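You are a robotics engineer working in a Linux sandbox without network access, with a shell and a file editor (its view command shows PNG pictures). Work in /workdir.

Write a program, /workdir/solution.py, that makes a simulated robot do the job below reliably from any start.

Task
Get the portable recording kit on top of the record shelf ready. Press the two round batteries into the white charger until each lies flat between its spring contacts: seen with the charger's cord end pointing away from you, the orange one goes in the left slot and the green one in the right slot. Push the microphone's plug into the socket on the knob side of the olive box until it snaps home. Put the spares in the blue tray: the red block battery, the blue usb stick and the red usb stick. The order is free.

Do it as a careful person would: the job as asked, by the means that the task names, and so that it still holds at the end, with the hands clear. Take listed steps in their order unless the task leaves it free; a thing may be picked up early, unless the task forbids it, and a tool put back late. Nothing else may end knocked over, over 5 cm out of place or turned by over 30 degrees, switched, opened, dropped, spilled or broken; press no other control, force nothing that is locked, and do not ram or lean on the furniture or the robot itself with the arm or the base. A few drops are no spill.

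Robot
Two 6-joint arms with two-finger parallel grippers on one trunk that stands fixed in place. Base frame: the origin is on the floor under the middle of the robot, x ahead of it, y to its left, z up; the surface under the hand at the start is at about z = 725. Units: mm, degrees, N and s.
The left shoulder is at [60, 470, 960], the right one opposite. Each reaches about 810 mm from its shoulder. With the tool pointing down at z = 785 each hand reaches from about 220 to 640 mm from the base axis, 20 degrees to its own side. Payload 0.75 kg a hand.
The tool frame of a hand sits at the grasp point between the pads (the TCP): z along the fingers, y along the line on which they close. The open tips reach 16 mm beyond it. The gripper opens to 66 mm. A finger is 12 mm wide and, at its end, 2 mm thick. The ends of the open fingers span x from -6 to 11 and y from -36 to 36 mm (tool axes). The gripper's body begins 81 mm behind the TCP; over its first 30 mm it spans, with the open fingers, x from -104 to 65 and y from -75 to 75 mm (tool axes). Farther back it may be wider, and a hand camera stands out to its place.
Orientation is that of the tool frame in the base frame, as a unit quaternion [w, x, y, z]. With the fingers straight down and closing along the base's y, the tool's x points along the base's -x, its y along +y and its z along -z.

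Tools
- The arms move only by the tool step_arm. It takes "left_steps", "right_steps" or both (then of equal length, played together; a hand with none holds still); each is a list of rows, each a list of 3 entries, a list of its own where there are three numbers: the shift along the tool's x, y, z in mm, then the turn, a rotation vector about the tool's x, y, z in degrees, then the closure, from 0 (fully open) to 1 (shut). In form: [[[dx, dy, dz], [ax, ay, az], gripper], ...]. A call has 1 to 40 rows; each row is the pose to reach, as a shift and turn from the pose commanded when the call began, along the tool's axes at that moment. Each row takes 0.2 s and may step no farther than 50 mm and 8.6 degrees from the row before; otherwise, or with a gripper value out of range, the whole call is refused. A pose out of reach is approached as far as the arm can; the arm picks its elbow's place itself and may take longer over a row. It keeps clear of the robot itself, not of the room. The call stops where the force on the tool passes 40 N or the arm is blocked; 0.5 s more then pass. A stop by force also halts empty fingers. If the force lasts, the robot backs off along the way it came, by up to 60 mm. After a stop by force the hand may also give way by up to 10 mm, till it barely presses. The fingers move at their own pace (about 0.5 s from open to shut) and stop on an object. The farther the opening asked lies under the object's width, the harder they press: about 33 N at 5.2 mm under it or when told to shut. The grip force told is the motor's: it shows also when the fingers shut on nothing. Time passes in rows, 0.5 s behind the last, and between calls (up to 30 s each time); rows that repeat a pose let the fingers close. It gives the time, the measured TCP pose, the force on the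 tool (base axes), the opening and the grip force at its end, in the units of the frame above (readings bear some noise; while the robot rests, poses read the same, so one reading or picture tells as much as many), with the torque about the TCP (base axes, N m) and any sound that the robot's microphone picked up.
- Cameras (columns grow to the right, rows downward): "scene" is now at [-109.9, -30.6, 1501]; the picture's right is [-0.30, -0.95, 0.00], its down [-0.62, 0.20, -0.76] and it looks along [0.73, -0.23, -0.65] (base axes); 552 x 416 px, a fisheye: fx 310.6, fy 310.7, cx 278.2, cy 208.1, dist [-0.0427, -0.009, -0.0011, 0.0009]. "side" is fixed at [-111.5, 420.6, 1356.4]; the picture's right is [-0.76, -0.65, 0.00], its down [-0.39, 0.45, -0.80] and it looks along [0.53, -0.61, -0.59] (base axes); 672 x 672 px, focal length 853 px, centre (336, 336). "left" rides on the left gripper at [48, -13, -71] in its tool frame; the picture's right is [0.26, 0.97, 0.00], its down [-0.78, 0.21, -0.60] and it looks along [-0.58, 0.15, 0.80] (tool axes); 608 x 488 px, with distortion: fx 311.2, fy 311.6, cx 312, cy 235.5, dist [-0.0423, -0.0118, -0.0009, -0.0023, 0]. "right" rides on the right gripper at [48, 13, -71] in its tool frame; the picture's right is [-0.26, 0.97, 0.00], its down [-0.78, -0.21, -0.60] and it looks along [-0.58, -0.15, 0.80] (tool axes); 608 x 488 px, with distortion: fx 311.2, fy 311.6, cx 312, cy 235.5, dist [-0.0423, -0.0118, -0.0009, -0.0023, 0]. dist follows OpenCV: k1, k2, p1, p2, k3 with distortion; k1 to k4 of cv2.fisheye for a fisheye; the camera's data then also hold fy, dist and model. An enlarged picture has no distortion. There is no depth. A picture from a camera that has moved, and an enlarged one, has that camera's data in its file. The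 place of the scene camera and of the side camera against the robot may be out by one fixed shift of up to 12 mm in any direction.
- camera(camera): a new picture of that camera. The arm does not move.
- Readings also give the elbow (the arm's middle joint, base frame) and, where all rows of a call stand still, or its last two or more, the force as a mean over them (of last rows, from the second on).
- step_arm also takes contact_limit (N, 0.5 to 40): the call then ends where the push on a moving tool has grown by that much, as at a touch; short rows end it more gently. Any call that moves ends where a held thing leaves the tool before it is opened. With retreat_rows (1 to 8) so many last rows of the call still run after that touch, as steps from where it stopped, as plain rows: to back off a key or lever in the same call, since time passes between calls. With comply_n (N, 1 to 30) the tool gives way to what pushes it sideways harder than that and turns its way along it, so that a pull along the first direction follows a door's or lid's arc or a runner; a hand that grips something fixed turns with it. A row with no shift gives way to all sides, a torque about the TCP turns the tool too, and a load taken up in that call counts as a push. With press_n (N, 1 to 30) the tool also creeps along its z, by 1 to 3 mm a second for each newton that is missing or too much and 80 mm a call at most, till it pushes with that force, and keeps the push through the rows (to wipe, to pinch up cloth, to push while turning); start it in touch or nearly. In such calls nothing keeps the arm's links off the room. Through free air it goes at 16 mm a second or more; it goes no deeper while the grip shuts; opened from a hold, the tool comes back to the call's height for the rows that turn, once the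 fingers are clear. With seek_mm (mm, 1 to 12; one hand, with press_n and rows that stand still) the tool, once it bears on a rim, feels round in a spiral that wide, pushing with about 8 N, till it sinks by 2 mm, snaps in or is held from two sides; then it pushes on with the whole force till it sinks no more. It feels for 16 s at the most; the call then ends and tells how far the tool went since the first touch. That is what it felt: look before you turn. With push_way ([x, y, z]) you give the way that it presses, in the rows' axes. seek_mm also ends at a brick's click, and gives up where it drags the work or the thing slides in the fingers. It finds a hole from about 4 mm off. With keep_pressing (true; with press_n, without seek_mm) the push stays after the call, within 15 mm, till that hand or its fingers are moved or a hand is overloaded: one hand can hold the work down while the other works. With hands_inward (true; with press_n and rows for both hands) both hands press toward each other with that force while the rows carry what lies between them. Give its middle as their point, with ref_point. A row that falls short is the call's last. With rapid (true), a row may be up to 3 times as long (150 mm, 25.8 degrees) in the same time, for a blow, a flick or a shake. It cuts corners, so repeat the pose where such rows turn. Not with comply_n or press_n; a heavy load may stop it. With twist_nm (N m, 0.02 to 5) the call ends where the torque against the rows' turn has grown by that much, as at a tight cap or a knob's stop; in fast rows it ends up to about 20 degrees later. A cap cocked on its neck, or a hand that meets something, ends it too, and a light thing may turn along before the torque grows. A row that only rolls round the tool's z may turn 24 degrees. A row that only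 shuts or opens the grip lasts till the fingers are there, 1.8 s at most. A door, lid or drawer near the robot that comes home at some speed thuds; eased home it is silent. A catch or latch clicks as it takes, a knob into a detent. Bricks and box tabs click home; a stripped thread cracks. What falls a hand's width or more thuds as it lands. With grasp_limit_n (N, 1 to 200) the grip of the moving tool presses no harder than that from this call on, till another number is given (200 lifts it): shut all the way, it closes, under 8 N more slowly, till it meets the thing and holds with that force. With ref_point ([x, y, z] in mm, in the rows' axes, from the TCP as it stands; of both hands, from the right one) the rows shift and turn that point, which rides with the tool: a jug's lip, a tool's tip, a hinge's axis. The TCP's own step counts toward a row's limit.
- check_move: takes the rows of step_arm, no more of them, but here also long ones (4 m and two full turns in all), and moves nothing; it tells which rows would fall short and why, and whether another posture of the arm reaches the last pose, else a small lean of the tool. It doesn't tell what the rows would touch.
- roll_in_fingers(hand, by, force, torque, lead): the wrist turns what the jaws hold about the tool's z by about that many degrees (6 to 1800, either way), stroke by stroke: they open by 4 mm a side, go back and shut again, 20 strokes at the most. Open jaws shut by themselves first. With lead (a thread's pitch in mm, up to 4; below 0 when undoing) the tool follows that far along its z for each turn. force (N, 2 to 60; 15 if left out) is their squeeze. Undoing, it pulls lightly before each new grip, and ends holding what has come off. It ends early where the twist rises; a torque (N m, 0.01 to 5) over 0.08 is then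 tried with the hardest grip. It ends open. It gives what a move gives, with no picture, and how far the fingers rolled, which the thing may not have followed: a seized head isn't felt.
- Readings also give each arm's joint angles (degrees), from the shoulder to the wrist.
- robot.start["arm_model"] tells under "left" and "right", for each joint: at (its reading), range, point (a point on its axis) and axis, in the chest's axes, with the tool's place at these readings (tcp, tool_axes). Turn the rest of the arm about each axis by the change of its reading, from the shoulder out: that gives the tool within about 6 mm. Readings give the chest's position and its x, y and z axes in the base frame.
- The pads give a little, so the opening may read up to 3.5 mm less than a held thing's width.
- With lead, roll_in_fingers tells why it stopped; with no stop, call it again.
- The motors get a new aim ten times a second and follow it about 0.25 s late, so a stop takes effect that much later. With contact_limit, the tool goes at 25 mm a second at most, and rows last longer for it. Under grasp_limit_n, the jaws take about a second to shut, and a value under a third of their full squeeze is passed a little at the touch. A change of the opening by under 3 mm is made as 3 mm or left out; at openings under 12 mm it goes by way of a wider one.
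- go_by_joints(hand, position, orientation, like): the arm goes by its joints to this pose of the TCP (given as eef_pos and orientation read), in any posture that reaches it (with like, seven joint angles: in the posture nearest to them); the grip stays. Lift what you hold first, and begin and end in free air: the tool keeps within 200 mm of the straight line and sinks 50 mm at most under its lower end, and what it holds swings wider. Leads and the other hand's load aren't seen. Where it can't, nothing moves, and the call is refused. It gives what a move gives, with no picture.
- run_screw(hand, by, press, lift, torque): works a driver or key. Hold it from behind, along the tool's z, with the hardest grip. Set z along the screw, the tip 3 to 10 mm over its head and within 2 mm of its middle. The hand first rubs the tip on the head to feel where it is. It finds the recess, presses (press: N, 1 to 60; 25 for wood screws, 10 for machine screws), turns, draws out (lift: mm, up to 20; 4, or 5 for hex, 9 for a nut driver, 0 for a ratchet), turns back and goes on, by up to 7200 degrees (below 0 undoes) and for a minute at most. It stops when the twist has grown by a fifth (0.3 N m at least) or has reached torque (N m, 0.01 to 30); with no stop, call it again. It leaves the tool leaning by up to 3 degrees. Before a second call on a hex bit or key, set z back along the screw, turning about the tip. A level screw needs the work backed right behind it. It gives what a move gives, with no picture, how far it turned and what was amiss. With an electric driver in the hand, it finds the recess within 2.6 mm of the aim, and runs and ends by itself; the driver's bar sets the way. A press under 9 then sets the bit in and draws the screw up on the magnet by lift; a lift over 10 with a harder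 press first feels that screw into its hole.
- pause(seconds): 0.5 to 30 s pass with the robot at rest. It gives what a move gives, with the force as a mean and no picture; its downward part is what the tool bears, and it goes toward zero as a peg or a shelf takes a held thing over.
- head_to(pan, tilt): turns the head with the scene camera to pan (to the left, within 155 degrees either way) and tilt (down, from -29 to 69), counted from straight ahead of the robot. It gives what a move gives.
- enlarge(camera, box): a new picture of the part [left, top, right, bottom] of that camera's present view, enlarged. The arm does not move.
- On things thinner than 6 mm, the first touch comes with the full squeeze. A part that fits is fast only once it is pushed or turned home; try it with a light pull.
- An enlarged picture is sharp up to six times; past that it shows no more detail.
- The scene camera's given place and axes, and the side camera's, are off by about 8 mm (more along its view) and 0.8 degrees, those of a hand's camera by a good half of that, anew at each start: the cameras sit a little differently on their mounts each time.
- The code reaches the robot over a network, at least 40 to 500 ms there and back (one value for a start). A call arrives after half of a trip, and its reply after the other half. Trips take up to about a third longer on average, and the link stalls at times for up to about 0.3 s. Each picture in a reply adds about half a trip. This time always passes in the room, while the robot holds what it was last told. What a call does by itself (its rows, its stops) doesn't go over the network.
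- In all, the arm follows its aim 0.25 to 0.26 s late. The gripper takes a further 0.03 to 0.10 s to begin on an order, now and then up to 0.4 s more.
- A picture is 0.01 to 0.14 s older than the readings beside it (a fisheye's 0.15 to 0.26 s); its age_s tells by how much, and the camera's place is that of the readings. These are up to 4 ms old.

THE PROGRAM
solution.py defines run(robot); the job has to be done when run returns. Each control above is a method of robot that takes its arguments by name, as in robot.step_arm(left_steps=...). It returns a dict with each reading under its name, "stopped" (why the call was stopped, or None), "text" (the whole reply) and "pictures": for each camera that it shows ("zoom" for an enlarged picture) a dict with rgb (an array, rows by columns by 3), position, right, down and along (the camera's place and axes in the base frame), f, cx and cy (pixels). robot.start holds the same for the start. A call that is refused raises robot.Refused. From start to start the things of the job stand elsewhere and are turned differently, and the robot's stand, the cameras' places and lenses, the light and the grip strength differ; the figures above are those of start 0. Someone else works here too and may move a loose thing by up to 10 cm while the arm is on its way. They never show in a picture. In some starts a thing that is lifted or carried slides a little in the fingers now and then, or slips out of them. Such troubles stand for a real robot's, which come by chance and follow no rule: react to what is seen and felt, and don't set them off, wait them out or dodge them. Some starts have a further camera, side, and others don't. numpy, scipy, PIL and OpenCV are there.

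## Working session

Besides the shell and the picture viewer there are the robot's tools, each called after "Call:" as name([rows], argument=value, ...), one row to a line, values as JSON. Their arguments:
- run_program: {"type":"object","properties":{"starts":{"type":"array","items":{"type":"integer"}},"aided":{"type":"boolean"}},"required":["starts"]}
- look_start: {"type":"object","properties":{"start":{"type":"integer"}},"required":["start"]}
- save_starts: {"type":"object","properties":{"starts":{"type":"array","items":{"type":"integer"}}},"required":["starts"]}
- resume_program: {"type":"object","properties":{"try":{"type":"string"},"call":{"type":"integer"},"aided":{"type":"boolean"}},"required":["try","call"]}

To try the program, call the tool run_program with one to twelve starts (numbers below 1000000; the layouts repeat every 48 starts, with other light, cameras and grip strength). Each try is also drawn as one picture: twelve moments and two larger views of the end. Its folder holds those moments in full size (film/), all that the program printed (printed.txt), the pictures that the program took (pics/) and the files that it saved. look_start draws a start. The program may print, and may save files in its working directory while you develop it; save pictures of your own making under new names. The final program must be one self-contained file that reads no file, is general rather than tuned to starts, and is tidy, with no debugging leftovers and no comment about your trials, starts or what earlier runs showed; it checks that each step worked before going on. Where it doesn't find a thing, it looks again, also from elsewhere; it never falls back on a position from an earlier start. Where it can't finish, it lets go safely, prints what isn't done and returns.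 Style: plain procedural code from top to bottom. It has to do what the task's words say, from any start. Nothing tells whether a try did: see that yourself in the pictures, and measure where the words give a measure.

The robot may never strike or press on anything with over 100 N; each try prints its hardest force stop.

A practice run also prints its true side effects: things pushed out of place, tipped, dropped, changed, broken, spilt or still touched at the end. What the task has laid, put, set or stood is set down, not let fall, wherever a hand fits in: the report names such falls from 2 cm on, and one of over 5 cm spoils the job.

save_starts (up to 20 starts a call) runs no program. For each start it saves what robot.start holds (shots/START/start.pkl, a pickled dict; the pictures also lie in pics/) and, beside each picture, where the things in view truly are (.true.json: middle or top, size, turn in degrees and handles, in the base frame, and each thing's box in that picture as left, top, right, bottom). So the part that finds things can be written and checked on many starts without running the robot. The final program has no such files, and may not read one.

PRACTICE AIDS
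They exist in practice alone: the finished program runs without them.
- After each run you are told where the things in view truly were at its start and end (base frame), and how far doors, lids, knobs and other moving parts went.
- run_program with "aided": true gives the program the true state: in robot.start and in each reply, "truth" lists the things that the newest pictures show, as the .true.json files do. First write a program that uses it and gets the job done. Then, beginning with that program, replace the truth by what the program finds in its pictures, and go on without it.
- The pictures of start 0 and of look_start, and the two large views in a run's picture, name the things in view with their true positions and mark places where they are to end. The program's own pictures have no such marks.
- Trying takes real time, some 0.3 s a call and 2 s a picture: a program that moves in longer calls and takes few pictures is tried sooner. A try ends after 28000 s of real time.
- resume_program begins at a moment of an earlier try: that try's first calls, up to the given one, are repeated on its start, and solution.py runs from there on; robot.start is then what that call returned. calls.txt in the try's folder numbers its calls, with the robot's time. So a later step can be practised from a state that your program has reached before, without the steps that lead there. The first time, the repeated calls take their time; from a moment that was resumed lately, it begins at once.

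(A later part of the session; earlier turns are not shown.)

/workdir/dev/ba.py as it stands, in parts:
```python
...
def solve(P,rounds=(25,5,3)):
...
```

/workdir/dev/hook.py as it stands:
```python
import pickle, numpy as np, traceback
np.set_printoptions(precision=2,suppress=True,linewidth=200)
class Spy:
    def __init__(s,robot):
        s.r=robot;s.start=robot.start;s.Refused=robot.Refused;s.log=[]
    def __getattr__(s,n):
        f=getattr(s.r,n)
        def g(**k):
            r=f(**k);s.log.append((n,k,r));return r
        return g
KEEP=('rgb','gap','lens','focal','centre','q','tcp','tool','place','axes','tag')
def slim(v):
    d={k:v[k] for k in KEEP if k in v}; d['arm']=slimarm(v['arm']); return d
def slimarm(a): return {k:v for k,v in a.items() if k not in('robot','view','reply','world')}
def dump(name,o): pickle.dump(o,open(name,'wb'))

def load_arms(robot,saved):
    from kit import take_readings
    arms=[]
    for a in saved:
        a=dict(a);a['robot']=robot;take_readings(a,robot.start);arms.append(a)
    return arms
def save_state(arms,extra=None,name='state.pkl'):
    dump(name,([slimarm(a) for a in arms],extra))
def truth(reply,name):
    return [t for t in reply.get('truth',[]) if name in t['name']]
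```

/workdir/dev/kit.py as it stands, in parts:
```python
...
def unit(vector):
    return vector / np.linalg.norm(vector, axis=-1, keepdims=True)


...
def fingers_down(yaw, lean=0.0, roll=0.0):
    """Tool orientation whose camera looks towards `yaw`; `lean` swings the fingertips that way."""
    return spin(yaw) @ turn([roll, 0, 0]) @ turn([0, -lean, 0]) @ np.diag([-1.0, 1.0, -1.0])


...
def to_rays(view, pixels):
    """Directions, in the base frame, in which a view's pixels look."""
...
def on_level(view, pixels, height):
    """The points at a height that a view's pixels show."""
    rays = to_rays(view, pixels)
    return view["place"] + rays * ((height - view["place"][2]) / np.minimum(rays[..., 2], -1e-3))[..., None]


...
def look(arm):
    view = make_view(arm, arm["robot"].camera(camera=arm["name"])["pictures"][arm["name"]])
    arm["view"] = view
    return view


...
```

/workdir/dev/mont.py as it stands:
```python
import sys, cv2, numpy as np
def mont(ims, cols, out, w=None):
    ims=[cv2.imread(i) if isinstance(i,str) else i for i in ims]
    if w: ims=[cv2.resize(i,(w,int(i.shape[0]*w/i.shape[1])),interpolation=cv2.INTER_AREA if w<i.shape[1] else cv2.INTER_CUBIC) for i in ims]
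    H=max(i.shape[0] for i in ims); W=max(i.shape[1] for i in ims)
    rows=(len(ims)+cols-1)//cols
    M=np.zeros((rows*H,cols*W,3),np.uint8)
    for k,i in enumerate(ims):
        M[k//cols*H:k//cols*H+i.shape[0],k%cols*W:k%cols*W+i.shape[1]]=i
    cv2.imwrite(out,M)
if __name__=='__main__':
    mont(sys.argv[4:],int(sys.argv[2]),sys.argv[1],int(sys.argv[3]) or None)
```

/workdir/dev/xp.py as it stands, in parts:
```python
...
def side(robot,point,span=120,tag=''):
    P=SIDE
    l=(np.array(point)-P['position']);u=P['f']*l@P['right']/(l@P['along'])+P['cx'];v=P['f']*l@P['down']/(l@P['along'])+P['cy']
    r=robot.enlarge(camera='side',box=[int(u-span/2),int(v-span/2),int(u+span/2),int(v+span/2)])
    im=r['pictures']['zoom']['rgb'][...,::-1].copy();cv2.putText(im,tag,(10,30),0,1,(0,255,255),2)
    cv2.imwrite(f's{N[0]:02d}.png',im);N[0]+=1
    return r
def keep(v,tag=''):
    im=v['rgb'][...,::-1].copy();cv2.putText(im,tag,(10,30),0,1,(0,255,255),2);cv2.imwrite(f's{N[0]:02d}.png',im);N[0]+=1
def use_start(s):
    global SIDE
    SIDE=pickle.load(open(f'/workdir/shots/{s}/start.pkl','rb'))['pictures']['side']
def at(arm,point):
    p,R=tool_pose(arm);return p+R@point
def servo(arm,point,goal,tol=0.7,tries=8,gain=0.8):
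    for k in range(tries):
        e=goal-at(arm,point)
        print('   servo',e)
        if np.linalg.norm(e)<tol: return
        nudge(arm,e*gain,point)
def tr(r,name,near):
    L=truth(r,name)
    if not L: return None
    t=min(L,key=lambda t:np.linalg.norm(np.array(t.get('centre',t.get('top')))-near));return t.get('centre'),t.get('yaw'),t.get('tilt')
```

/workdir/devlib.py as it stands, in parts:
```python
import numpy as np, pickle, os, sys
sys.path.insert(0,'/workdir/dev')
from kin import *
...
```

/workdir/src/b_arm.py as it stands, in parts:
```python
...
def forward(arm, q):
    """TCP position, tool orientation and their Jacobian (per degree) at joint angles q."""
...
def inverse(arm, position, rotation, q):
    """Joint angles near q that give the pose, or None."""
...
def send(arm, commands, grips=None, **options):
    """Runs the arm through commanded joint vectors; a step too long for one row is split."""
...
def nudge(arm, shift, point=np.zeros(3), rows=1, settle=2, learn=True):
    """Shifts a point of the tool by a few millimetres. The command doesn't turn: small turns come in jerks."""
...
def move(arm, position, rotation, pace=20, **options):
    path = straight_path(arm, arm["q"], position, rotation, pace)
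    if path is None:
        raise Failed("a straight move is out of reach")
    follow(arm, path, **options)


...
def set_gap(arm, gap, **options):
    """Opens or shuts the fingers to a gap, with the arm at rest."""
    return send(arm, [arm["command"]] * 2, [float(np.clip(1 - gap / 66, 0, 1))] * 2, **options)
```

Call:
resume_program(try="009_start0", call=75, aided=true)

```text
start 0: the program ran to its end; ended at 194 s after 25 calls; force stops 0; side effects: cell is still touched; picture: runs/010_start0/film.png
truly, at the start (base frame, mm): rechargeable battery middle [361.0, -87.0, 732.0], turned 101.0 degrees; first charger slot top [449.0, -57.0, 743.0], turned 90.0 degrees; rechargeable battery middle [301.0, -62.0, 732.0], turned 154.0 degrees; second charger slot top [411.0, -57.0, 743.0], turned 90.0 degrees; usb stick middle [351.0, 140.0, 729.0], turned 90.0 degrees; blue battery tray middle [451.0, 119.0, 732.0], turned -109.0 degrees; usb stick middle [571.0, 70.0, 729.0], turned 90.0 degrees; block battery middle [293.0, 178.0, 749.0], turned -24.0 degrees; microphone plug middle [358.0, -200.0, 731.0], turned 90.0 degrees; interface input socket middle [457.0, -164.0, 748.0], turned -90.0 degrees; battery charger middle [430.0, -50.0, 739.0], turned 180.0 degrees; interface gain knob middle [449.0, -200.0, 748.0], turned to 135.0 degrees (shut 0.0, open 270.0); interface volume knob middle [449.0, -280.0, 753.0], turned to 135.0 degrees (shut 0.0, open 270.0); olive audio interface middle [520.0, -230.0, 751.0], turned -90.0 degrees; microphone cord middle [419.0, -322.0, 742.0]; charger mains cord middle [542.0, -115.0, 729.0]
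truly, at the end (base frame, mm): rechargeable battery middle [361.0, -87.0, 732.0], turned 101.0 degrees; first charger slot top [449.0, -57.0, 743.0], turned 90.0 degrees; rechargeable battery middle [411.0, -58.0, 763.0], turned 90.0 degrees; second charger slot top [411.0, -57.0, 743.0], turned 90.0 degrees; usb stick middle [351.0, 140.0, 729.0], turned 90.0 degrees; blue battery tray middle [451.0, 119.0, 732.0], turned -109.0 degrees; usb stick middle [571.0, 70.0, 729.0], turned 90.0 degrees; block battery middle [293.0, 178.0, 749.0], turned -24.0 degrees; microphone plug middle [358.0, -200.0, 731.0], turned 90.0 degrees; interface input socket middle [457.0, -164.0, 748.0], turned -90.0 degrees; battery charger middle [430.0, -50.0, 739.0], turned 180.0 degrees; charger mains cord middle [542.0, -115.0, 729.0]; interface gain knob middle [449.0, -200.0, 748.0], turned to 135.0 degrees (shut 0.0, open 270.0); charger mains plug middle [594.0, -50.0, 736.0], turned 90.0 degrees; olive audio interface middle [520.0, -230.0, 751.0], turned -90.0 degrees; interface volume knob middle [449.0, -280.0, 753.0], turned to 135.0 degrees (shut 0.0, open 270.0)
truly, parts that move: interface gain knob turns from 0 (shut) to 270 (open) degrees: 135 at the start, 135 to 135 on the way, 135 at the end; interface volume knob turns from 0 (shut) to 270 (open) degrees: 135 at the start, 135 to 135 on the way, 135 at the end
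   servo [ 0.42 -0.16 -1.5 ]
   servo [ 0.1  -0.92 -1.05]
   servo [ 0.1  -0.92 -6.05]
   servo [ 0.12 -0.88 -1.82]
   servo [0.73 1.86 1.05]
   servo [-0.    0.6   0.36]
t: 176.1
left_eef_pos: [299.2, 383.2, 986.6]
left_orientation: [-0.075, 0.172, 0.982, 0.013]
left_wrist_force: [-0.4, -0.2, 0.0]
left_mean force: [0.55, -0.08, -0.06]
left_moment: [0.04, 0.0, 0.01]
left_finger_gap: 65.9
left_gripper_force: 0.0
left_joint angles: [19.9, -11.9, 0.0, 117.8, 0.1, 82.9, 0.0]
left_elbow: [56.0, 471.1, 1265.9]
right_eef_pos: [298.4, -61.3, 745.3]
right_orientation: [0.001, 0.965, -0.263, 0.0]
right_wrist_force: [-5.8, -9.7, 2.0]
right_mean force: [-5.0, -9.82, 2.6]
right_moment: [0.15, -0.2, 0.11]
right_finger_gap: 12.9
right_gripper_force: 33.0
right_joint angles: [59.7, 42.5, 0.0, 88.3, 0.0, 49.4, -89.8]
right_elbow: [184.0, -256.9, 1141.0]
right joints allow a turn about the tool's z of: [260.0, -80.0]
chest position: [0.1, -0.1, 959.8]
chest axes: [[1.0, 0.0, 0.0], [0.0, 1.0, 0.0], [0.0, 0.0, 1.0]]
head pan, tilt: [-17.5, 40.5]
[300.67 -61.89 731.76]
dict_keys(['stopped', 'text', 't', 'left_eef_pos', 'left_orientation', 'left_wrist_force', 'left_mean force', 'left_moment', 'left_finger_gap', 'left_gripper_force', 'left_joint angles', 'left_elbow', 'right_eef_pos', 'right_orientation', 'right_wrist_force', 'right_mean force', 'right_moment', 'right_finger_gap', 'right_gripper_force', 'right_joint angles', 'right_elbow', "right joints allow a turn about the tool's z of", 'chest position', 'chest axes', 'head pan, tilt', 'truth', 'pictures'])
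([301.0, -62.0, 732.0], 154.0, 0)
12.9
   servo [ 0.16  1.34 -2.68]
   servo [-1.68 -1.55 -1.45]
   servo [2.02 1.66 2.49]
   servo [-0.14 -1.19 -0.2 ]
   servo [ 0.59 -0.08  0.88]
   servo [-1.33 -2.23 -3.09]
   servo [ 0.65  0.15 -0.17]
([411.0, -58.0, 763.0], 90.0, 1) [410.35 -57.15 763.17]
```

```bash
cd /workdir; python3 dev/mont.py view/a.png 4 450 runs/010_start0/s0*.png; tail -3 runs/010_start0/calls.txt
```

```text
98 192.9 s camera
99 193.3 s enlarge
100 193.7 s enlarge
```

View /workdir/view/a.png

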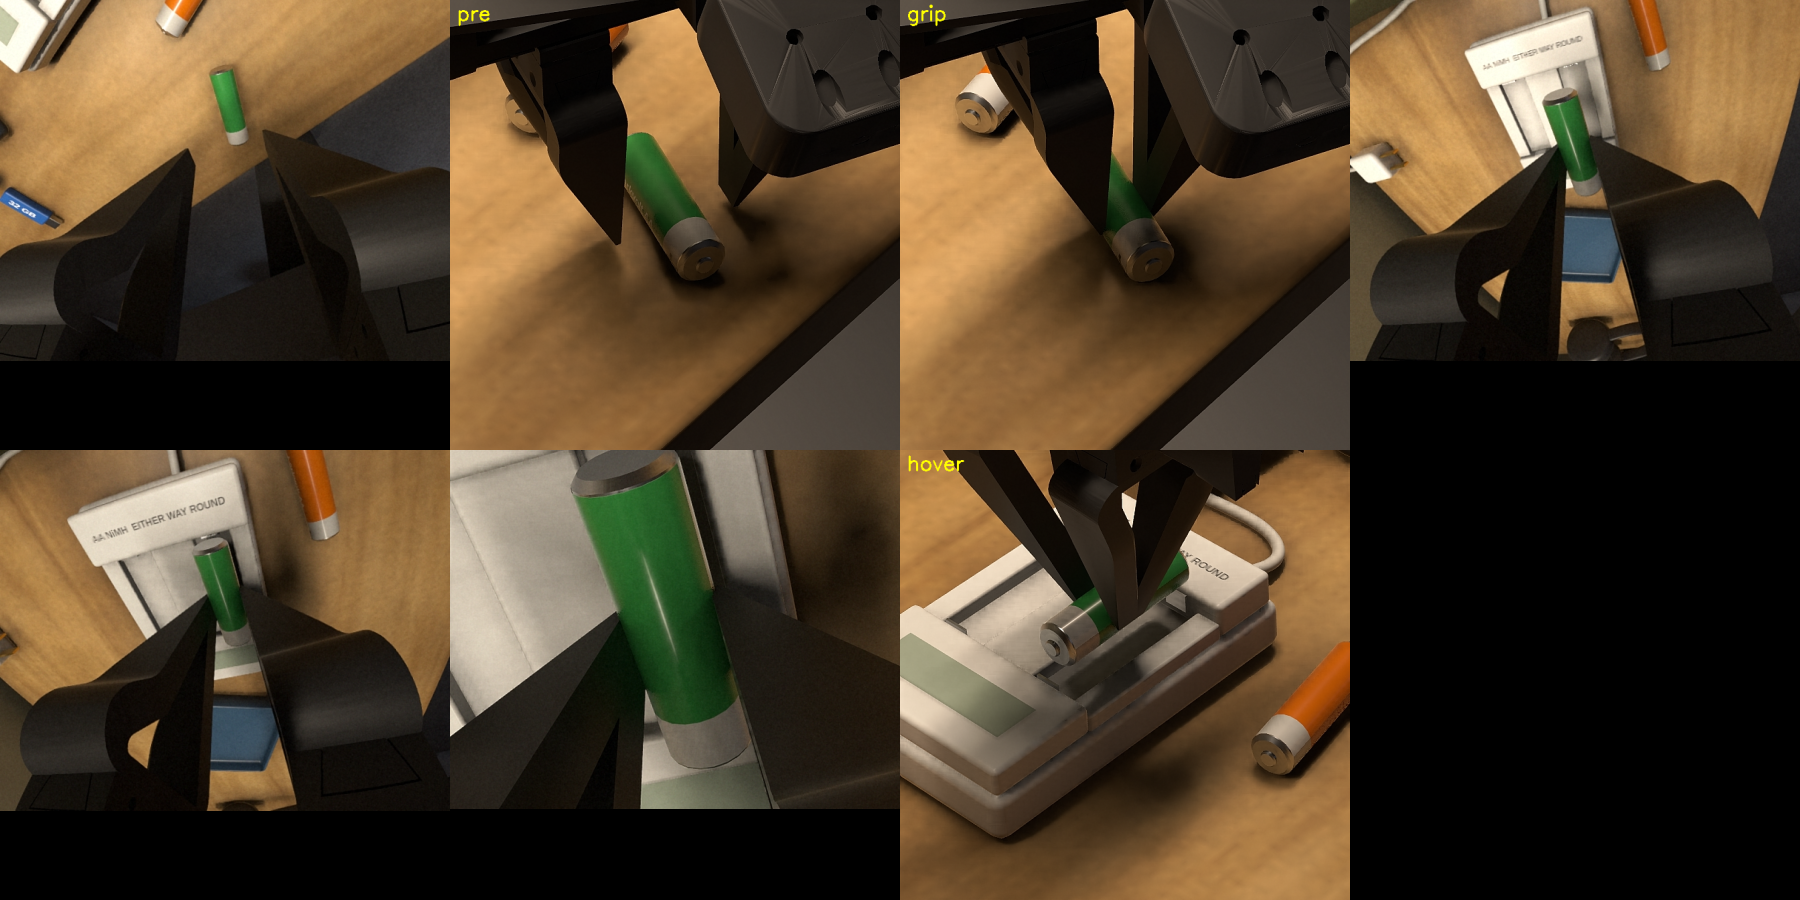

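```bash
cd /workdir; cat > solution.py <<'E'
import sys
sys.path.insert(0,'/workdir/dev')
from xp import *
def run(robot):
    use_start(0)
    saved,(h,_,_)=pickle.load(open('/workdir/runs/010_start0/state.pkl','rb'))
    arms=load_arms(robot,saved);arm=arms[1];ex=[]
    G=np.array([4.5,0,13.5]);s=np.array([411,-57,743.]);R=fingers_down(90)
    def rep(tag,pic=False):
        r=side(robot,s,tag=tag) if pic else arm['reply']
        t=arm['reply']['text'];extra=[l for l in t.split('\n') if not l.startswith(('left','right','t:','chest','head'))]
        print(tag,at(arm,G),arm['force'],arm['gap'],tr(r,'rechar',s),tr(r,'battery charger',s),extra)
    for z in (17,15,13,11,9,7,6,5,4,3,2):
        e=s+[-.5,.7,z]-at(arm,G)
        nudge(arm,e*[.6,.6,1],G,learn=z>8)
        rep(str(z),z in(13,9,6,2))
    set_gap(arm,24);rep('open',True)
    move(arm,s-R@G+[0,0,35],R);rep('up',True)
    ex.append(look(arm));keep(ex[-1])
    save_state(arms,(h,None,[slim(v) for v in ex]))
E
```

```text
(no output)
```

Call:
resume_program(try="010_start0", call=100, aided=true)

```text
start 0: the program ran to its end; ended at 219 s after 20 calls; force stops 0; side effects: none; picture: runs/011_start0/film.png
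truly, at the start (base frame, mm): rechargeable battery middle [361.0, -87.0, 732.0], turned 101.0 degrees; first charger slot top [449.0, -57.0, 743.0], turned 90.0 degrees; rechargeable battery middle [301.0, -62.0, 732.0], turned 154.0 degrees; second charger slot top [411.0, -57.0, 743.0], turned 90.0 degrees; usb stick middle [351.0, 140.0, 729.0], turned 90.0 degrees; blue battery tray middle [451.0, 119.0, 732.0], turned -109.0 degrees; usb stick middle [571.0, 70.0, 729.0], turned 90.0 degrees; block battery middle [293.0, 178.0, 749.0], turned -24.0 degrees; microphone plug middle [358.0, -200.0, 731.0], turned 90.0 degrees; interface input socket middle [457.0, -164.0, 748.0], turned -90.0 degrees; battery charger middle [430.0, -50.0, 739.0], turned 180.0 degrees; interface gain knob middle [449.0, -200.0, 748.0], turned to 135.0 degrees (shut 0.0, open 270.0); interface volume knob middle [449.0, -280.0, 753.0], turned to 135.0 degrees (shut 0.0, open 270.0); olive audio interface middle [520.0, -230.0, 751.0], turned -90.0 degrees; microphone cord middle [419.0, -322.0, 742.0]; charger mains cord middle [542.0, -115.0, 729.0]
truly, at the end (base frame, mm): rechargeable battery middle [361.0, -87.0, 732.0], turned 101.0 degrees; first charger slot top [440.0, -59.0, 743.0], turned 92.0 degrees; rechargeable battery middle [404.0, -60.0, 750.0], turned 92.0 degrees; second charger slot top [403.0, -60.0, 743.0], turned 92.0 degrees; usb stick middle [351.0, 140.0, 729.0], turned 90.0 degrees; blue battery tray middle [451.0, 119.0, 732.0], turned -109.0 degrees; usb stick middle [571.0, 70.0, 729.0], turned 90.0 degrees; block battery middle [293.0, 178.0, 749.0], turned -24.0 degrees; microphone plug middle [358.0, -200.0, 731.0], turned 90.0 degrees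; interface input socket middle [457.0, -164.0, 748.0], turned -90.0 degrees; battery charger middle [421.0, -53.0, 739.0], turned -178.0 degrees; interface gain knob middle [449.0, -200.0, 748.0], turned to 135.0 degrees (shut 0.0, open 270.0); charger mains cord middle [542.0, -115.0, 729.0]; charger mains plug middle [594.0, -50.0, 736.0], turned 90.0 degrees; olive audio interface middle [520.0, -230.0, 751.0], turned -90.0 degrees; interface volume knob middle [449.0, -280.0, 753.0], turned to 135.0 degrees (shut 0.0, open 270.0)
truly, parts that move: interface gain knob turns from 0 (shut) to 270 (open) degrees: 135 at the start, 135 to 135 on the way, 135 at the end; interface volume knob turns from 0 (shut) to 270 (open) degrees: 135 at the start, 135 to 135 on the way, 135 at the end
17 [409.98 -57.64 758.64] [10.1 10.7  3.6] 12.9 ([410.0, -58.0, 759.0], 90.0, 5) ([430.0, -50.0, 739.0], 180.0, 0) []
15 [411.07 -55.19 760.91] [ -8.8 -11.9   3. ] 12.9 ([411.0, -56.0, 761.0], 90.0, 5) ([430.0, -50.0, 739.0], 180.0, 0) []
13 [410.59 -55.71 755.86] [3.3 4.9 4.8] 12.9 ([411.0, -57.0, 756.0], 90.0, 5) ([430.0, -50.0, 739.0], 180.0, 0) []
11 [410.47 -56.87 752.66] [3.  3.7 3.6] 12.9 ([411.0, -57.0, 753.0], 90.0, 5) ([430.0, -50.0, 739.0], 180.0, 0) []
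9 [411.24 -55.81 752.54] [-14.4 -18.    3.4] 12.9 ([412.0, -56.0, 753.0], 90.0, 5) ([430.0, -50.0, 739.0], 180.0, 0) []
7 [411.21 -55.48 751.71] [-13.  -16.4   5.4] 12.9 ([412.0, -56.0, 752.0], 90.0, 5) ([430.0, -50.0, 739.0], 180.0, 0) []
6 [411.46 -55.59 750.12] [11.  13.3  6.1] 12.9 ([412.0, -56.0, 750.0], 90.0, 1) ([430.0, -50.0, 739.0], 180.0, 0) []
5 [411.51 -55.51 749.94] [14.5 14.5  7.2] 12.9 ([412.0, -56.0, 750.0], 90.0, 1) ([430.0, -50.0, 739.0], 180.0, 0) []
4 [411.52 -55.6  749.94] [12.  12.6 10.2] 12.9 ([412.0, -56.0, 750.0], 90.0, 1) ([430.0, -50.0, 739.0], 180.0, 0) []
3 [411.59 -55.61 749.79] [10.1 11.3 13.4] 12.9 ([412.0, -56.0, 750.0], 90.0, 1) ([430.0, -50.0, 739.0], 180.0, 0) []
2 [411.69 -55.65 749.66] [ 9.4  8.6 19. ] 12.9 ([412.0, -56.0, 750.0], 90.0, 1) ([430.0, -50.0, 739.0], 180.0, 0) []
open [412.83 -55.78 749.8 ] [ 5.9  3.7 16.6] 20.7 ([409.0, -56.0, 750.0], 90.0, 0) ([427.0, -50.0, 739.0], -180.0, 0) []
up [409.72 -59.71 776.  ] [-1.2 -0.4 -7.8] 23.8 ([404.0, -60.0, 750.0], 92.0, 0) ([421.0, -53.0, 739.0], -178.0, 0) []
```

```bash
cd /workdir; python3 dev/mont.py view/a.png 4 450 runs/011_start0/s0*.png; tail -1 runs/011_start0/calls.txt
```

```text
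120 218.6 s camera
```

View /workdir/view/a.png

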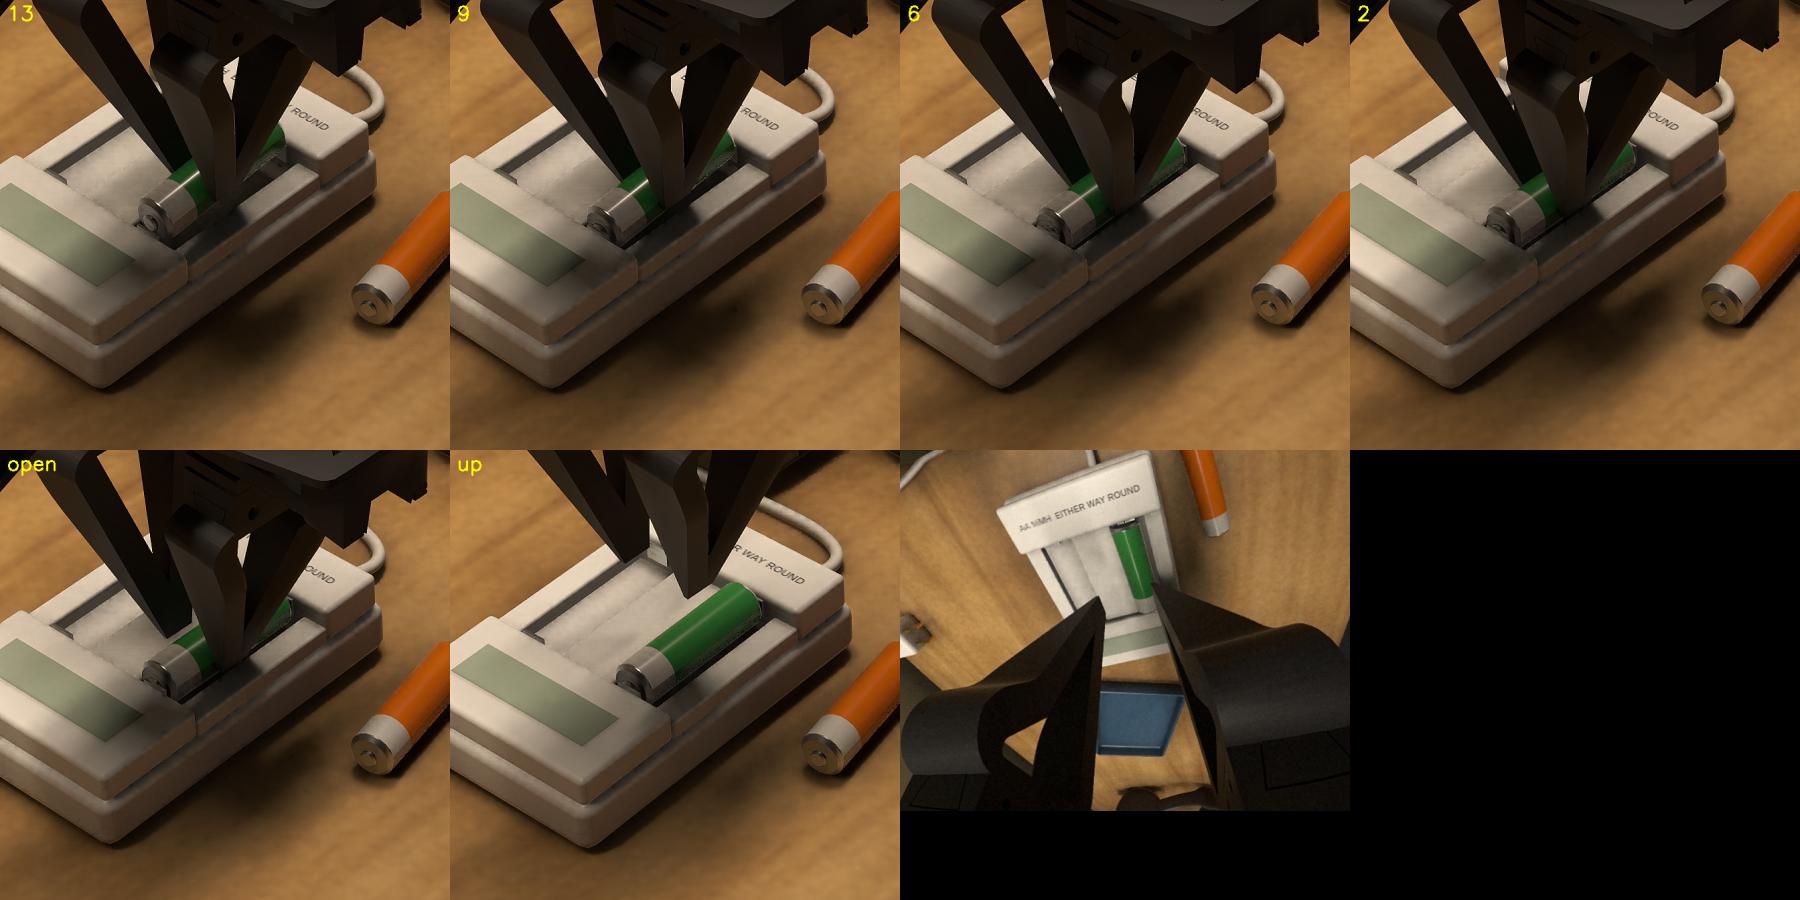

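```bash
cd /workdir; cat >> dev/xp.py <<'E'
def extra(r):
    return [l for l in r['text'].split('\n') if not l.startswith(('left','right','t:','chest','head'))]
def shift(arm,d,rows=1,settle=2,**o):
    p,R,_=forward(arm,arm['command'])
    cs=[inverse(arm,p+np.array(d,float)*k/rows,R,arm['command']) for k in range(1,rows+1)]
    return send(arm,cs+cs[-1:]*settle,**o)
E
cat > solution.py <<'E'
import sys
sys.path.insert(0,'/workdir/dev')
from xp import *
def run(robot):
    use_start(0)
    saved,(h,_,_)=pickle.load(open('/workdir/runs/011_start0/state.pkl','rb'))
    arms=load_arms(robot,saved);arm=arms[1];ex=[]
    G=np.array([4.5,0,16]);s=np.array([403.5,-60,743.]);R=fingers_down(92)
    def rep(tag,pic=False):
        r=side(robot,s,tag=tag) if pic else arm['reply']
        print(tag,at(arm,G),arm['force'],arm['gap'],tr(r,'rechar',s),tr(r,'battery charger',s),extra(arm['reply']))
    set_gap(arm,6)
    move(arm,s-R@G+[0,0,20],R);servo(arm,G,s+[0,0,17],1);rep('hover',True)
    for k in range(14):
        shift(arm,[0,0,-3]);rep(str(k),k in (2,))
        if arm['reply']['stopped'] or at(arm,G)[2]<750.5: break
    rep('end',True)
    shift(arm,[0,0,50],4);rep('up',True)
    ex.append(look(arm));keep(ex[-1])
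    save_state(arms,(h,None,[slim(v) for v in ex]))
E
```

```text
(no output)
```

Call:
resume_program(try="011_start0", call=120, aided=true)

```text
start 0: the program ran to its end; ended at 248 s after 25 calls; force stops 0; side effects: none; picture: runs/012_start0/film.png
truly, at the start (base frame, mm): rechargeable battery middle [361.0, -87.0, 732.0], turned 101.0 degrees; first charger slot top [449.0, -57.0, 743.0], turned 90.0 degrees; rechargeable battery middle [301.0, -62.0, 732.0], turned 154.0 degrees; second charger slot top [411.0, -57.0, 743.0], turned 90.0 degrees; usb stick middle [351.0, 140.0, 729.0], turned 90.0 degrees; blue battery tray middle [451.0, 119.0, 732.0], turned -109.0 degrees; usb stick middle [571.0, 70.0, 729.0], turned 90.0 degrees; block battery middle [293.0, 178.0, 749.0], turned -24.0 degrees; microphone plug middle [358.0, -200.0, 731.0], turned 90.0 degrees; interface input socket middle [457.0, -164.0, 748.0], turned -90.0 degrees; battery charger middle [430.0, -50.0, 739.0], turned 180.0 degrees; interface gain knob middle [449.0, -200.0, 748.0], turned to 135.0 degrees (shut 0.0, open 270.0); interface volume knob middle [449.0, -280.0, 753.0], turned to 135.0 degrees (shut 0.0, open 270.0); olive audio interface middle [520.0, -230.0, 751.0], turned -90.0 degrees; microphone cord middle [419.0, -322.0, 742.0]; charger mains cord middle [542.0, -115.0, 729.0]
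truly, at the end (base frame, mm): rechargeable battery middle [361.0, -87.0, 732.0], turned 101.0 degrees; first charger slot top [440.0, -60.0, 743.0], turned 94.0 degrees; rechargeable battery middle [402.0, -64.0, 750.0], turned 94.0 degrees; second charger slot top [402.0, -62.0, 743.0], turned 94.0 degrees; usb stick middle [351.0, 140.0, 729.0], turned 90.0 degrees; blue battery tray middle [451.0, 119.0, 732.0], turned -109.0 degrees; usb stick middle [571.0, 70.0, 729.0], turned 90.0 degrees; block battery middle [293.0, 178.0, 749.0], turned -24.0 degrees; microphone plug middle [358.0, -200.0, 731.0], turned 90.0 degrees; battery charger middle [421.0, -54.0, 739.0], turned -176.0 degrees; interface gain knob middle [449.0, -200.0, 748.0], turned to 135.0 degrees (shut 0.0, open 270.0); charger mains cord middle [542.0, -116.0, 729.0]; charger mains plug middle [594.0, -50.0, 736.0], turned 90.0 degrees; olive audio interface middle [520.0, -230.0, 751.0], turned -90.0 degrees; interface volume knob middle [449.0, -280.0, 753.0], turned to 135.0 degrees (shut 0.0, open 270.0); microphone cord middle [419.0, -322.0, 742.0]
truly, parts that move: interface gain knob turns from 0 (shut) to 270 (open) degrees: 135 at the start, 135 to 135 on the way, 135 at the end; interface volume knob turns from 0 (shut) to 270 (open) degrees: 135 at the start, 135 to 135 on the way, 135 at the end
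   servo [ 1.52  0.14 -1.68]
   servo [-0.54  0.22 -1.72]
   servo [-0.79 -0.23 -1.69]
   servo [ 0.21 -0.25  0.12]
hover [403.29 -59.75 759.88] [12.2 13.4 -1.8] 5.5 ([404.0, -60.0, 750.0], 92.0, 0) ([421.0, -53.0, 739.0], -178.0, 0) []
0 [403.54 -59.1  759.65] [ 9.1 10.3 -1. ] 5.5 ([404.0, -60.0, 750.0], 92.0, 0) ([421.0, -53.0, 739.0], -178.0, 0) []
1 [403.69 -58.67 758.92] [7.1 9.7 0.1] 5.5 ([404.0, -60.0, 750.0], 92.0, 0) ([421.0, -53.0, 739.0], -178.0, 0) []
2 [403.3  -58.12 757.73] [1.9 1.6 2.4] 5.5 ([404.0, -60.0, 750.0], 92.0, 0) ([421.0, -53.0, 739.0], -178.0, 0) []
3 [403.73 -57.5  757.51] [4.4 3.2 3.1] 5.5 ([404.0, -60.0, 750.0], 92.0, 0) ([421.0, -53.0, 739.0], -178.0, 0) []
4 [404.23 -56.79 756.46] [-5.2 -6.6  4.5] 5.5 ([404.0, -60.0, 750.0], 92.0, 0) ([421.0, -53.0, 739.0], -178.0, 0) []
5 [404.36 -56.66 755.99] [-7.4 -9.9  6. ] 5.5 ([404.0, -60.0, 750.0], 92.0, 0) ([421.0, -53.0, 739.0], -178.0, 0) []
6 [405.34 -55.74 756.05] [ -8.7 -11.1  10.8] 5.9 ([405.0, -59.0, 750.0], 92.0, 0) ([422.0, -52.0, 739.0], -178.0, 0) []
7 [405.69 -55.02 755.78] [-10.8 -12.9  14.2] 5.9 ([405.0, -58.0, 750.0], 92.0, 1) ([422.0, -52.0, 739.0], -178.0, 0) []
8 [406.73 -53.67 755.88] [-4.8 -4.4 16.4] 5.9 ([406.0, -57.0, 750.0], 92.0, 1) ([423.0, -51.0, 739.0], -178.0, 0) []
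9 [407.36 -52.83 755.75] [-6.4 -8.4 19. ] 5.9 ([407.0, -56.0, 750.0], 92.0, 2) ([424.0, -50.0, 739.0], -178.0, 0) []
10 [407.95 -52.04 755.76] [-12.3 -16.2  19.9] 5.9 ([407.0, -56.0, 750.0], 92.0, 2) ([425.0, -49.0, 739.0], -178.0, 0) []
11 [409.23 -50.93 755.51] [-6.2 -6.9 21.8] 5.9 ([409.0, -55.0, 750.0], 92.0, 3) ([426.0, -48.0, 739.0], -178.0, 0) []
12 [409.83 -50.13 755.65] [ -8.9 -11.9  24.2] 5.9 ([409.0, -54.0, 750.0], 92.0, 3) ([426.0, -47.0, 739.0], -178.0, 0) []
13 [410.88 -49.2  755.36] [ -9.2 -12.   26.1] 5.9 ([410.0, -53.0, 750.0], 92.0, 4) ([428.0, -46.0, 739.0], -178.0, 0) []
end [410.88 -49.2  755.36] [ -9.2 -12.   26.1] 5.9 ([410.0, -53.0, 750.0], 92.0, 4) ([428.0, -46.0, 739.0], -178.0, 0) []
up [399.36 -60.97 756.68] [ 3.5  4.9 -8. ] 5.5 ([402.0, -64.0, 750.0], 94.0, 3) ([421.0, -54.0, 739.0], -176.0, 0) []
```

```bash
cd /workdir; python3 dev/mont.py view/a.png 4 450 runs/012_start0/s0*.png; tail -1 runs/012_start0/calls.txt
```

```text
145 247.9 s camera
```

View /workdir/view/a.png

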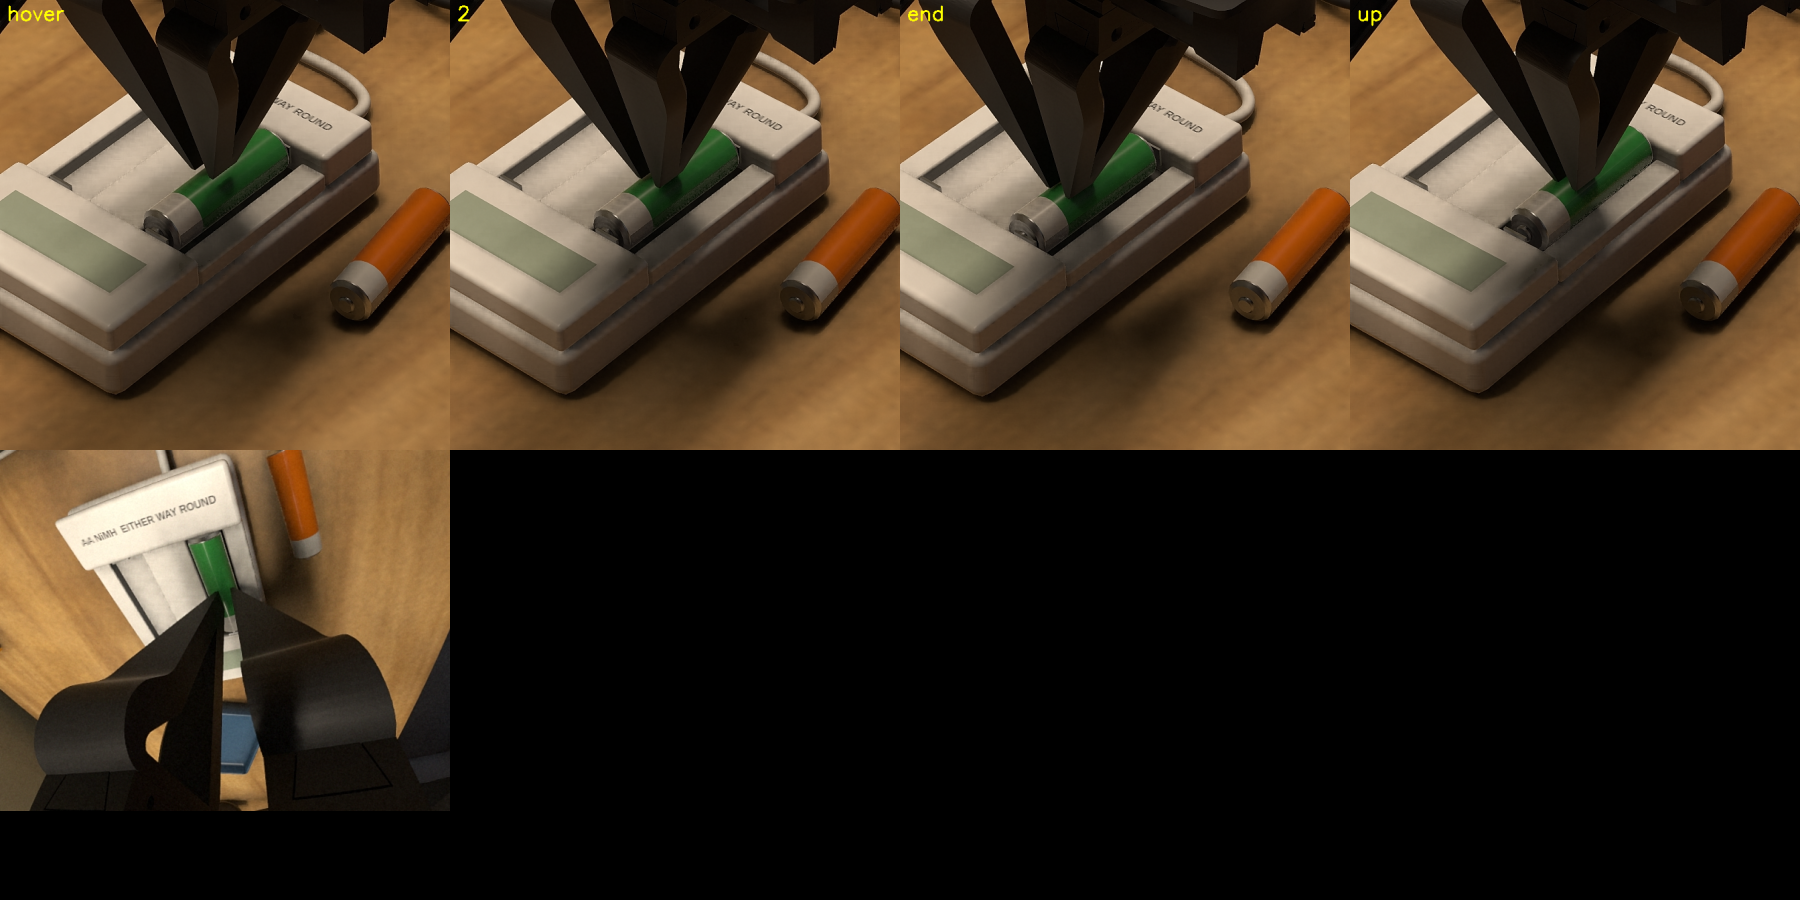

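```bash
cd /workdir; cat > dev/tri.py <<'E'
from kit import *
def tri(*obs):
    A=np.zeros((3,3));b=np.zeros(3);L=[]
    for v,p in obs:
        d=unit(to_rays(v,np.array(p,float)));M=np.eye(3)-np.outer(d,d);A+=M;b+=M@v['place'];L.append((M,v['place']))
    x=np.linalg.solve(A,b);return x.round(1),round(max(np.linalg.norm(M@(x-c)) for M,c in L),2)
E
python3 - <<'E'
import pickle,cv2,sys
sys.path.insert(0,'/workdir/dev')
from tri import *
from mont import mont
arms,(h,views,ex)=pickle.load(open('/workdir/runs/009_start0/state.pkl','rb'))
k=608/600
P=lambda i,x,y:(ex[i],(x*k,y*k))
print('plate top front, -x side',tri(P(3,366,279),P(9,293,228)))
print('plate top back, -x side',tri(P(3,368,288),P(9,304,226)))
print('plate top front, +x side',tri(P(3,243,305),P(9,321,328)))
print('floor corner',tri(P(3,187,253),P(9,335,303)))
print('wall top corner',tri(P(3,178,287),P(9,341,346)))
print('lcd corner',tri(P(3,452,409),P(9,469,150)))
print('cord plate top front -x',tri(P(5,235,296),P(7,275,240)))
print('cord plate top front +x',tri(P(5,348,268),P(7,322,330)))
print('cord floor',tri(P(5,400,200),P(7,343,302)))
print('plate bottom on y=-31.2..',[on_level(ex[3],np.array([363*k,226*k]),z).round(1) for z in (743,745,747)])
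print('plate bottom cord',[on_level(ex[5],np.array([345*k,221*k]),z).round(1) for z in (743,745,747)])
E
python3 dev/mont.py view/a.png 2 900 runs/012_start0/s00.png runs/012_start0/s03.png
```

```text
plate top front, -x side (array([405.9, -30.8, 751.5]), np.float64(0.0))
plate top back, -x side (array([405.9, -30.1, 751.5]), np.float64(0.01))
plate top front, +x side (array([413.9, -30.9, 751.5]), np.float64(0.01))
floor corner (array([418. , -30.8, 743.6]), np.float64(0.13))
wall top corner (array([418.6, -30.7, 747.5]), np.float64(0.07))
lcd corner (array([402.9, -19.1, 751.5]), np.float64(0.04))
cord plate top front -x (array([405.8, -82.7, 751.8]), np.float64(0.09))
cord plate top front +x (array([413.9, -82.6, 751.5]), np.float64(0.17))
cord floor (array([417.9, -83.4, 743. ]), np.float64(0.15))
plate bottom on y=-31.2.. [array([406.2, -29.3, 743. ]), array([405.9, -30.6, 745. ]), array([405.7, -31.8, 747. ])]
plate bottom cord [array([413.6, -84.4, 743. ]), array([413.8, -83.1, 745. ]), array([414.1, -81.8, 747. ])]
```

View /workdir/view/a.png

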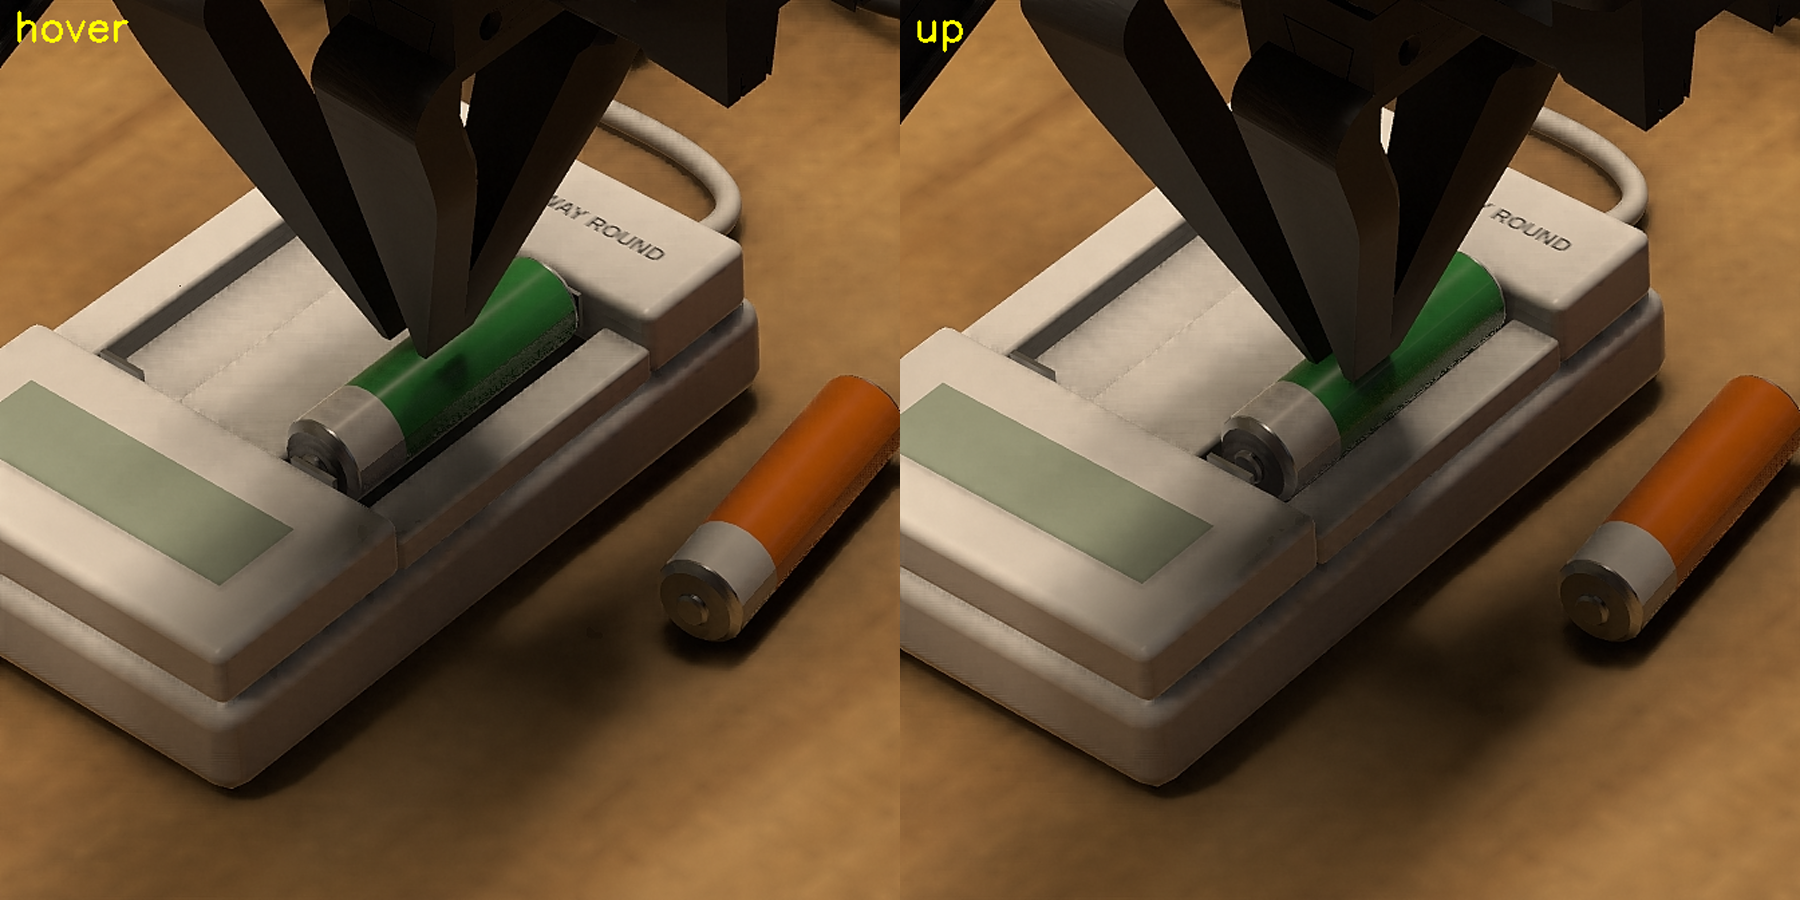

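```bash
cd /workdir; cat > solution.py <<'E'
import sys
sys.path.insert(0,'/workdir/dev')
from xp import *
def run(robot):
    use_start(0)
    saved,(h,_,_)=pickle.load(open('/workdir/runs/012_start0/state.pkl','rb'))
    arms=load_arms(robot,saved);arm=arms[1];ex=[]
    G=np.array([4.5,0,13.5]);s=np.array([403.5,-60,743.]);R=fingers_down(92)
    K=set(robot.start.keys())
    def rep(tag,pic=False):
        r=side(robot,s,tag=tag) if pic else arm['reply']
        print(tag,at(arm,G),arm['force'],arm['gap'],tr(r,'rechar',s),tr(r,'battery charger',s),extra(arm['reply']),set(arm['reply'])-K)
        return r
    shift(arm,[0,0,40],3);r=rep('up',True);print(truth(r,'rechar'),truth(r,'slot'))
    b,yaw,_=tr(r,'rechar',s);b=np.array(b);R=fingers_down(yaw)
    set_gap(arm,28)
    move(arm,b-R@G+[0,0,15],R);servo(arm,G,b+[0,0,6],1.2);servo(arm,G,b+[0,0,1],1.2)
    set_gap(arm,0);set_gap(arm,0);rep('grip',True)
    for k in range(8):
        shift(arm,[0,0,4]);rep(str(k),k==7)
E
```

```text
(no output)
```

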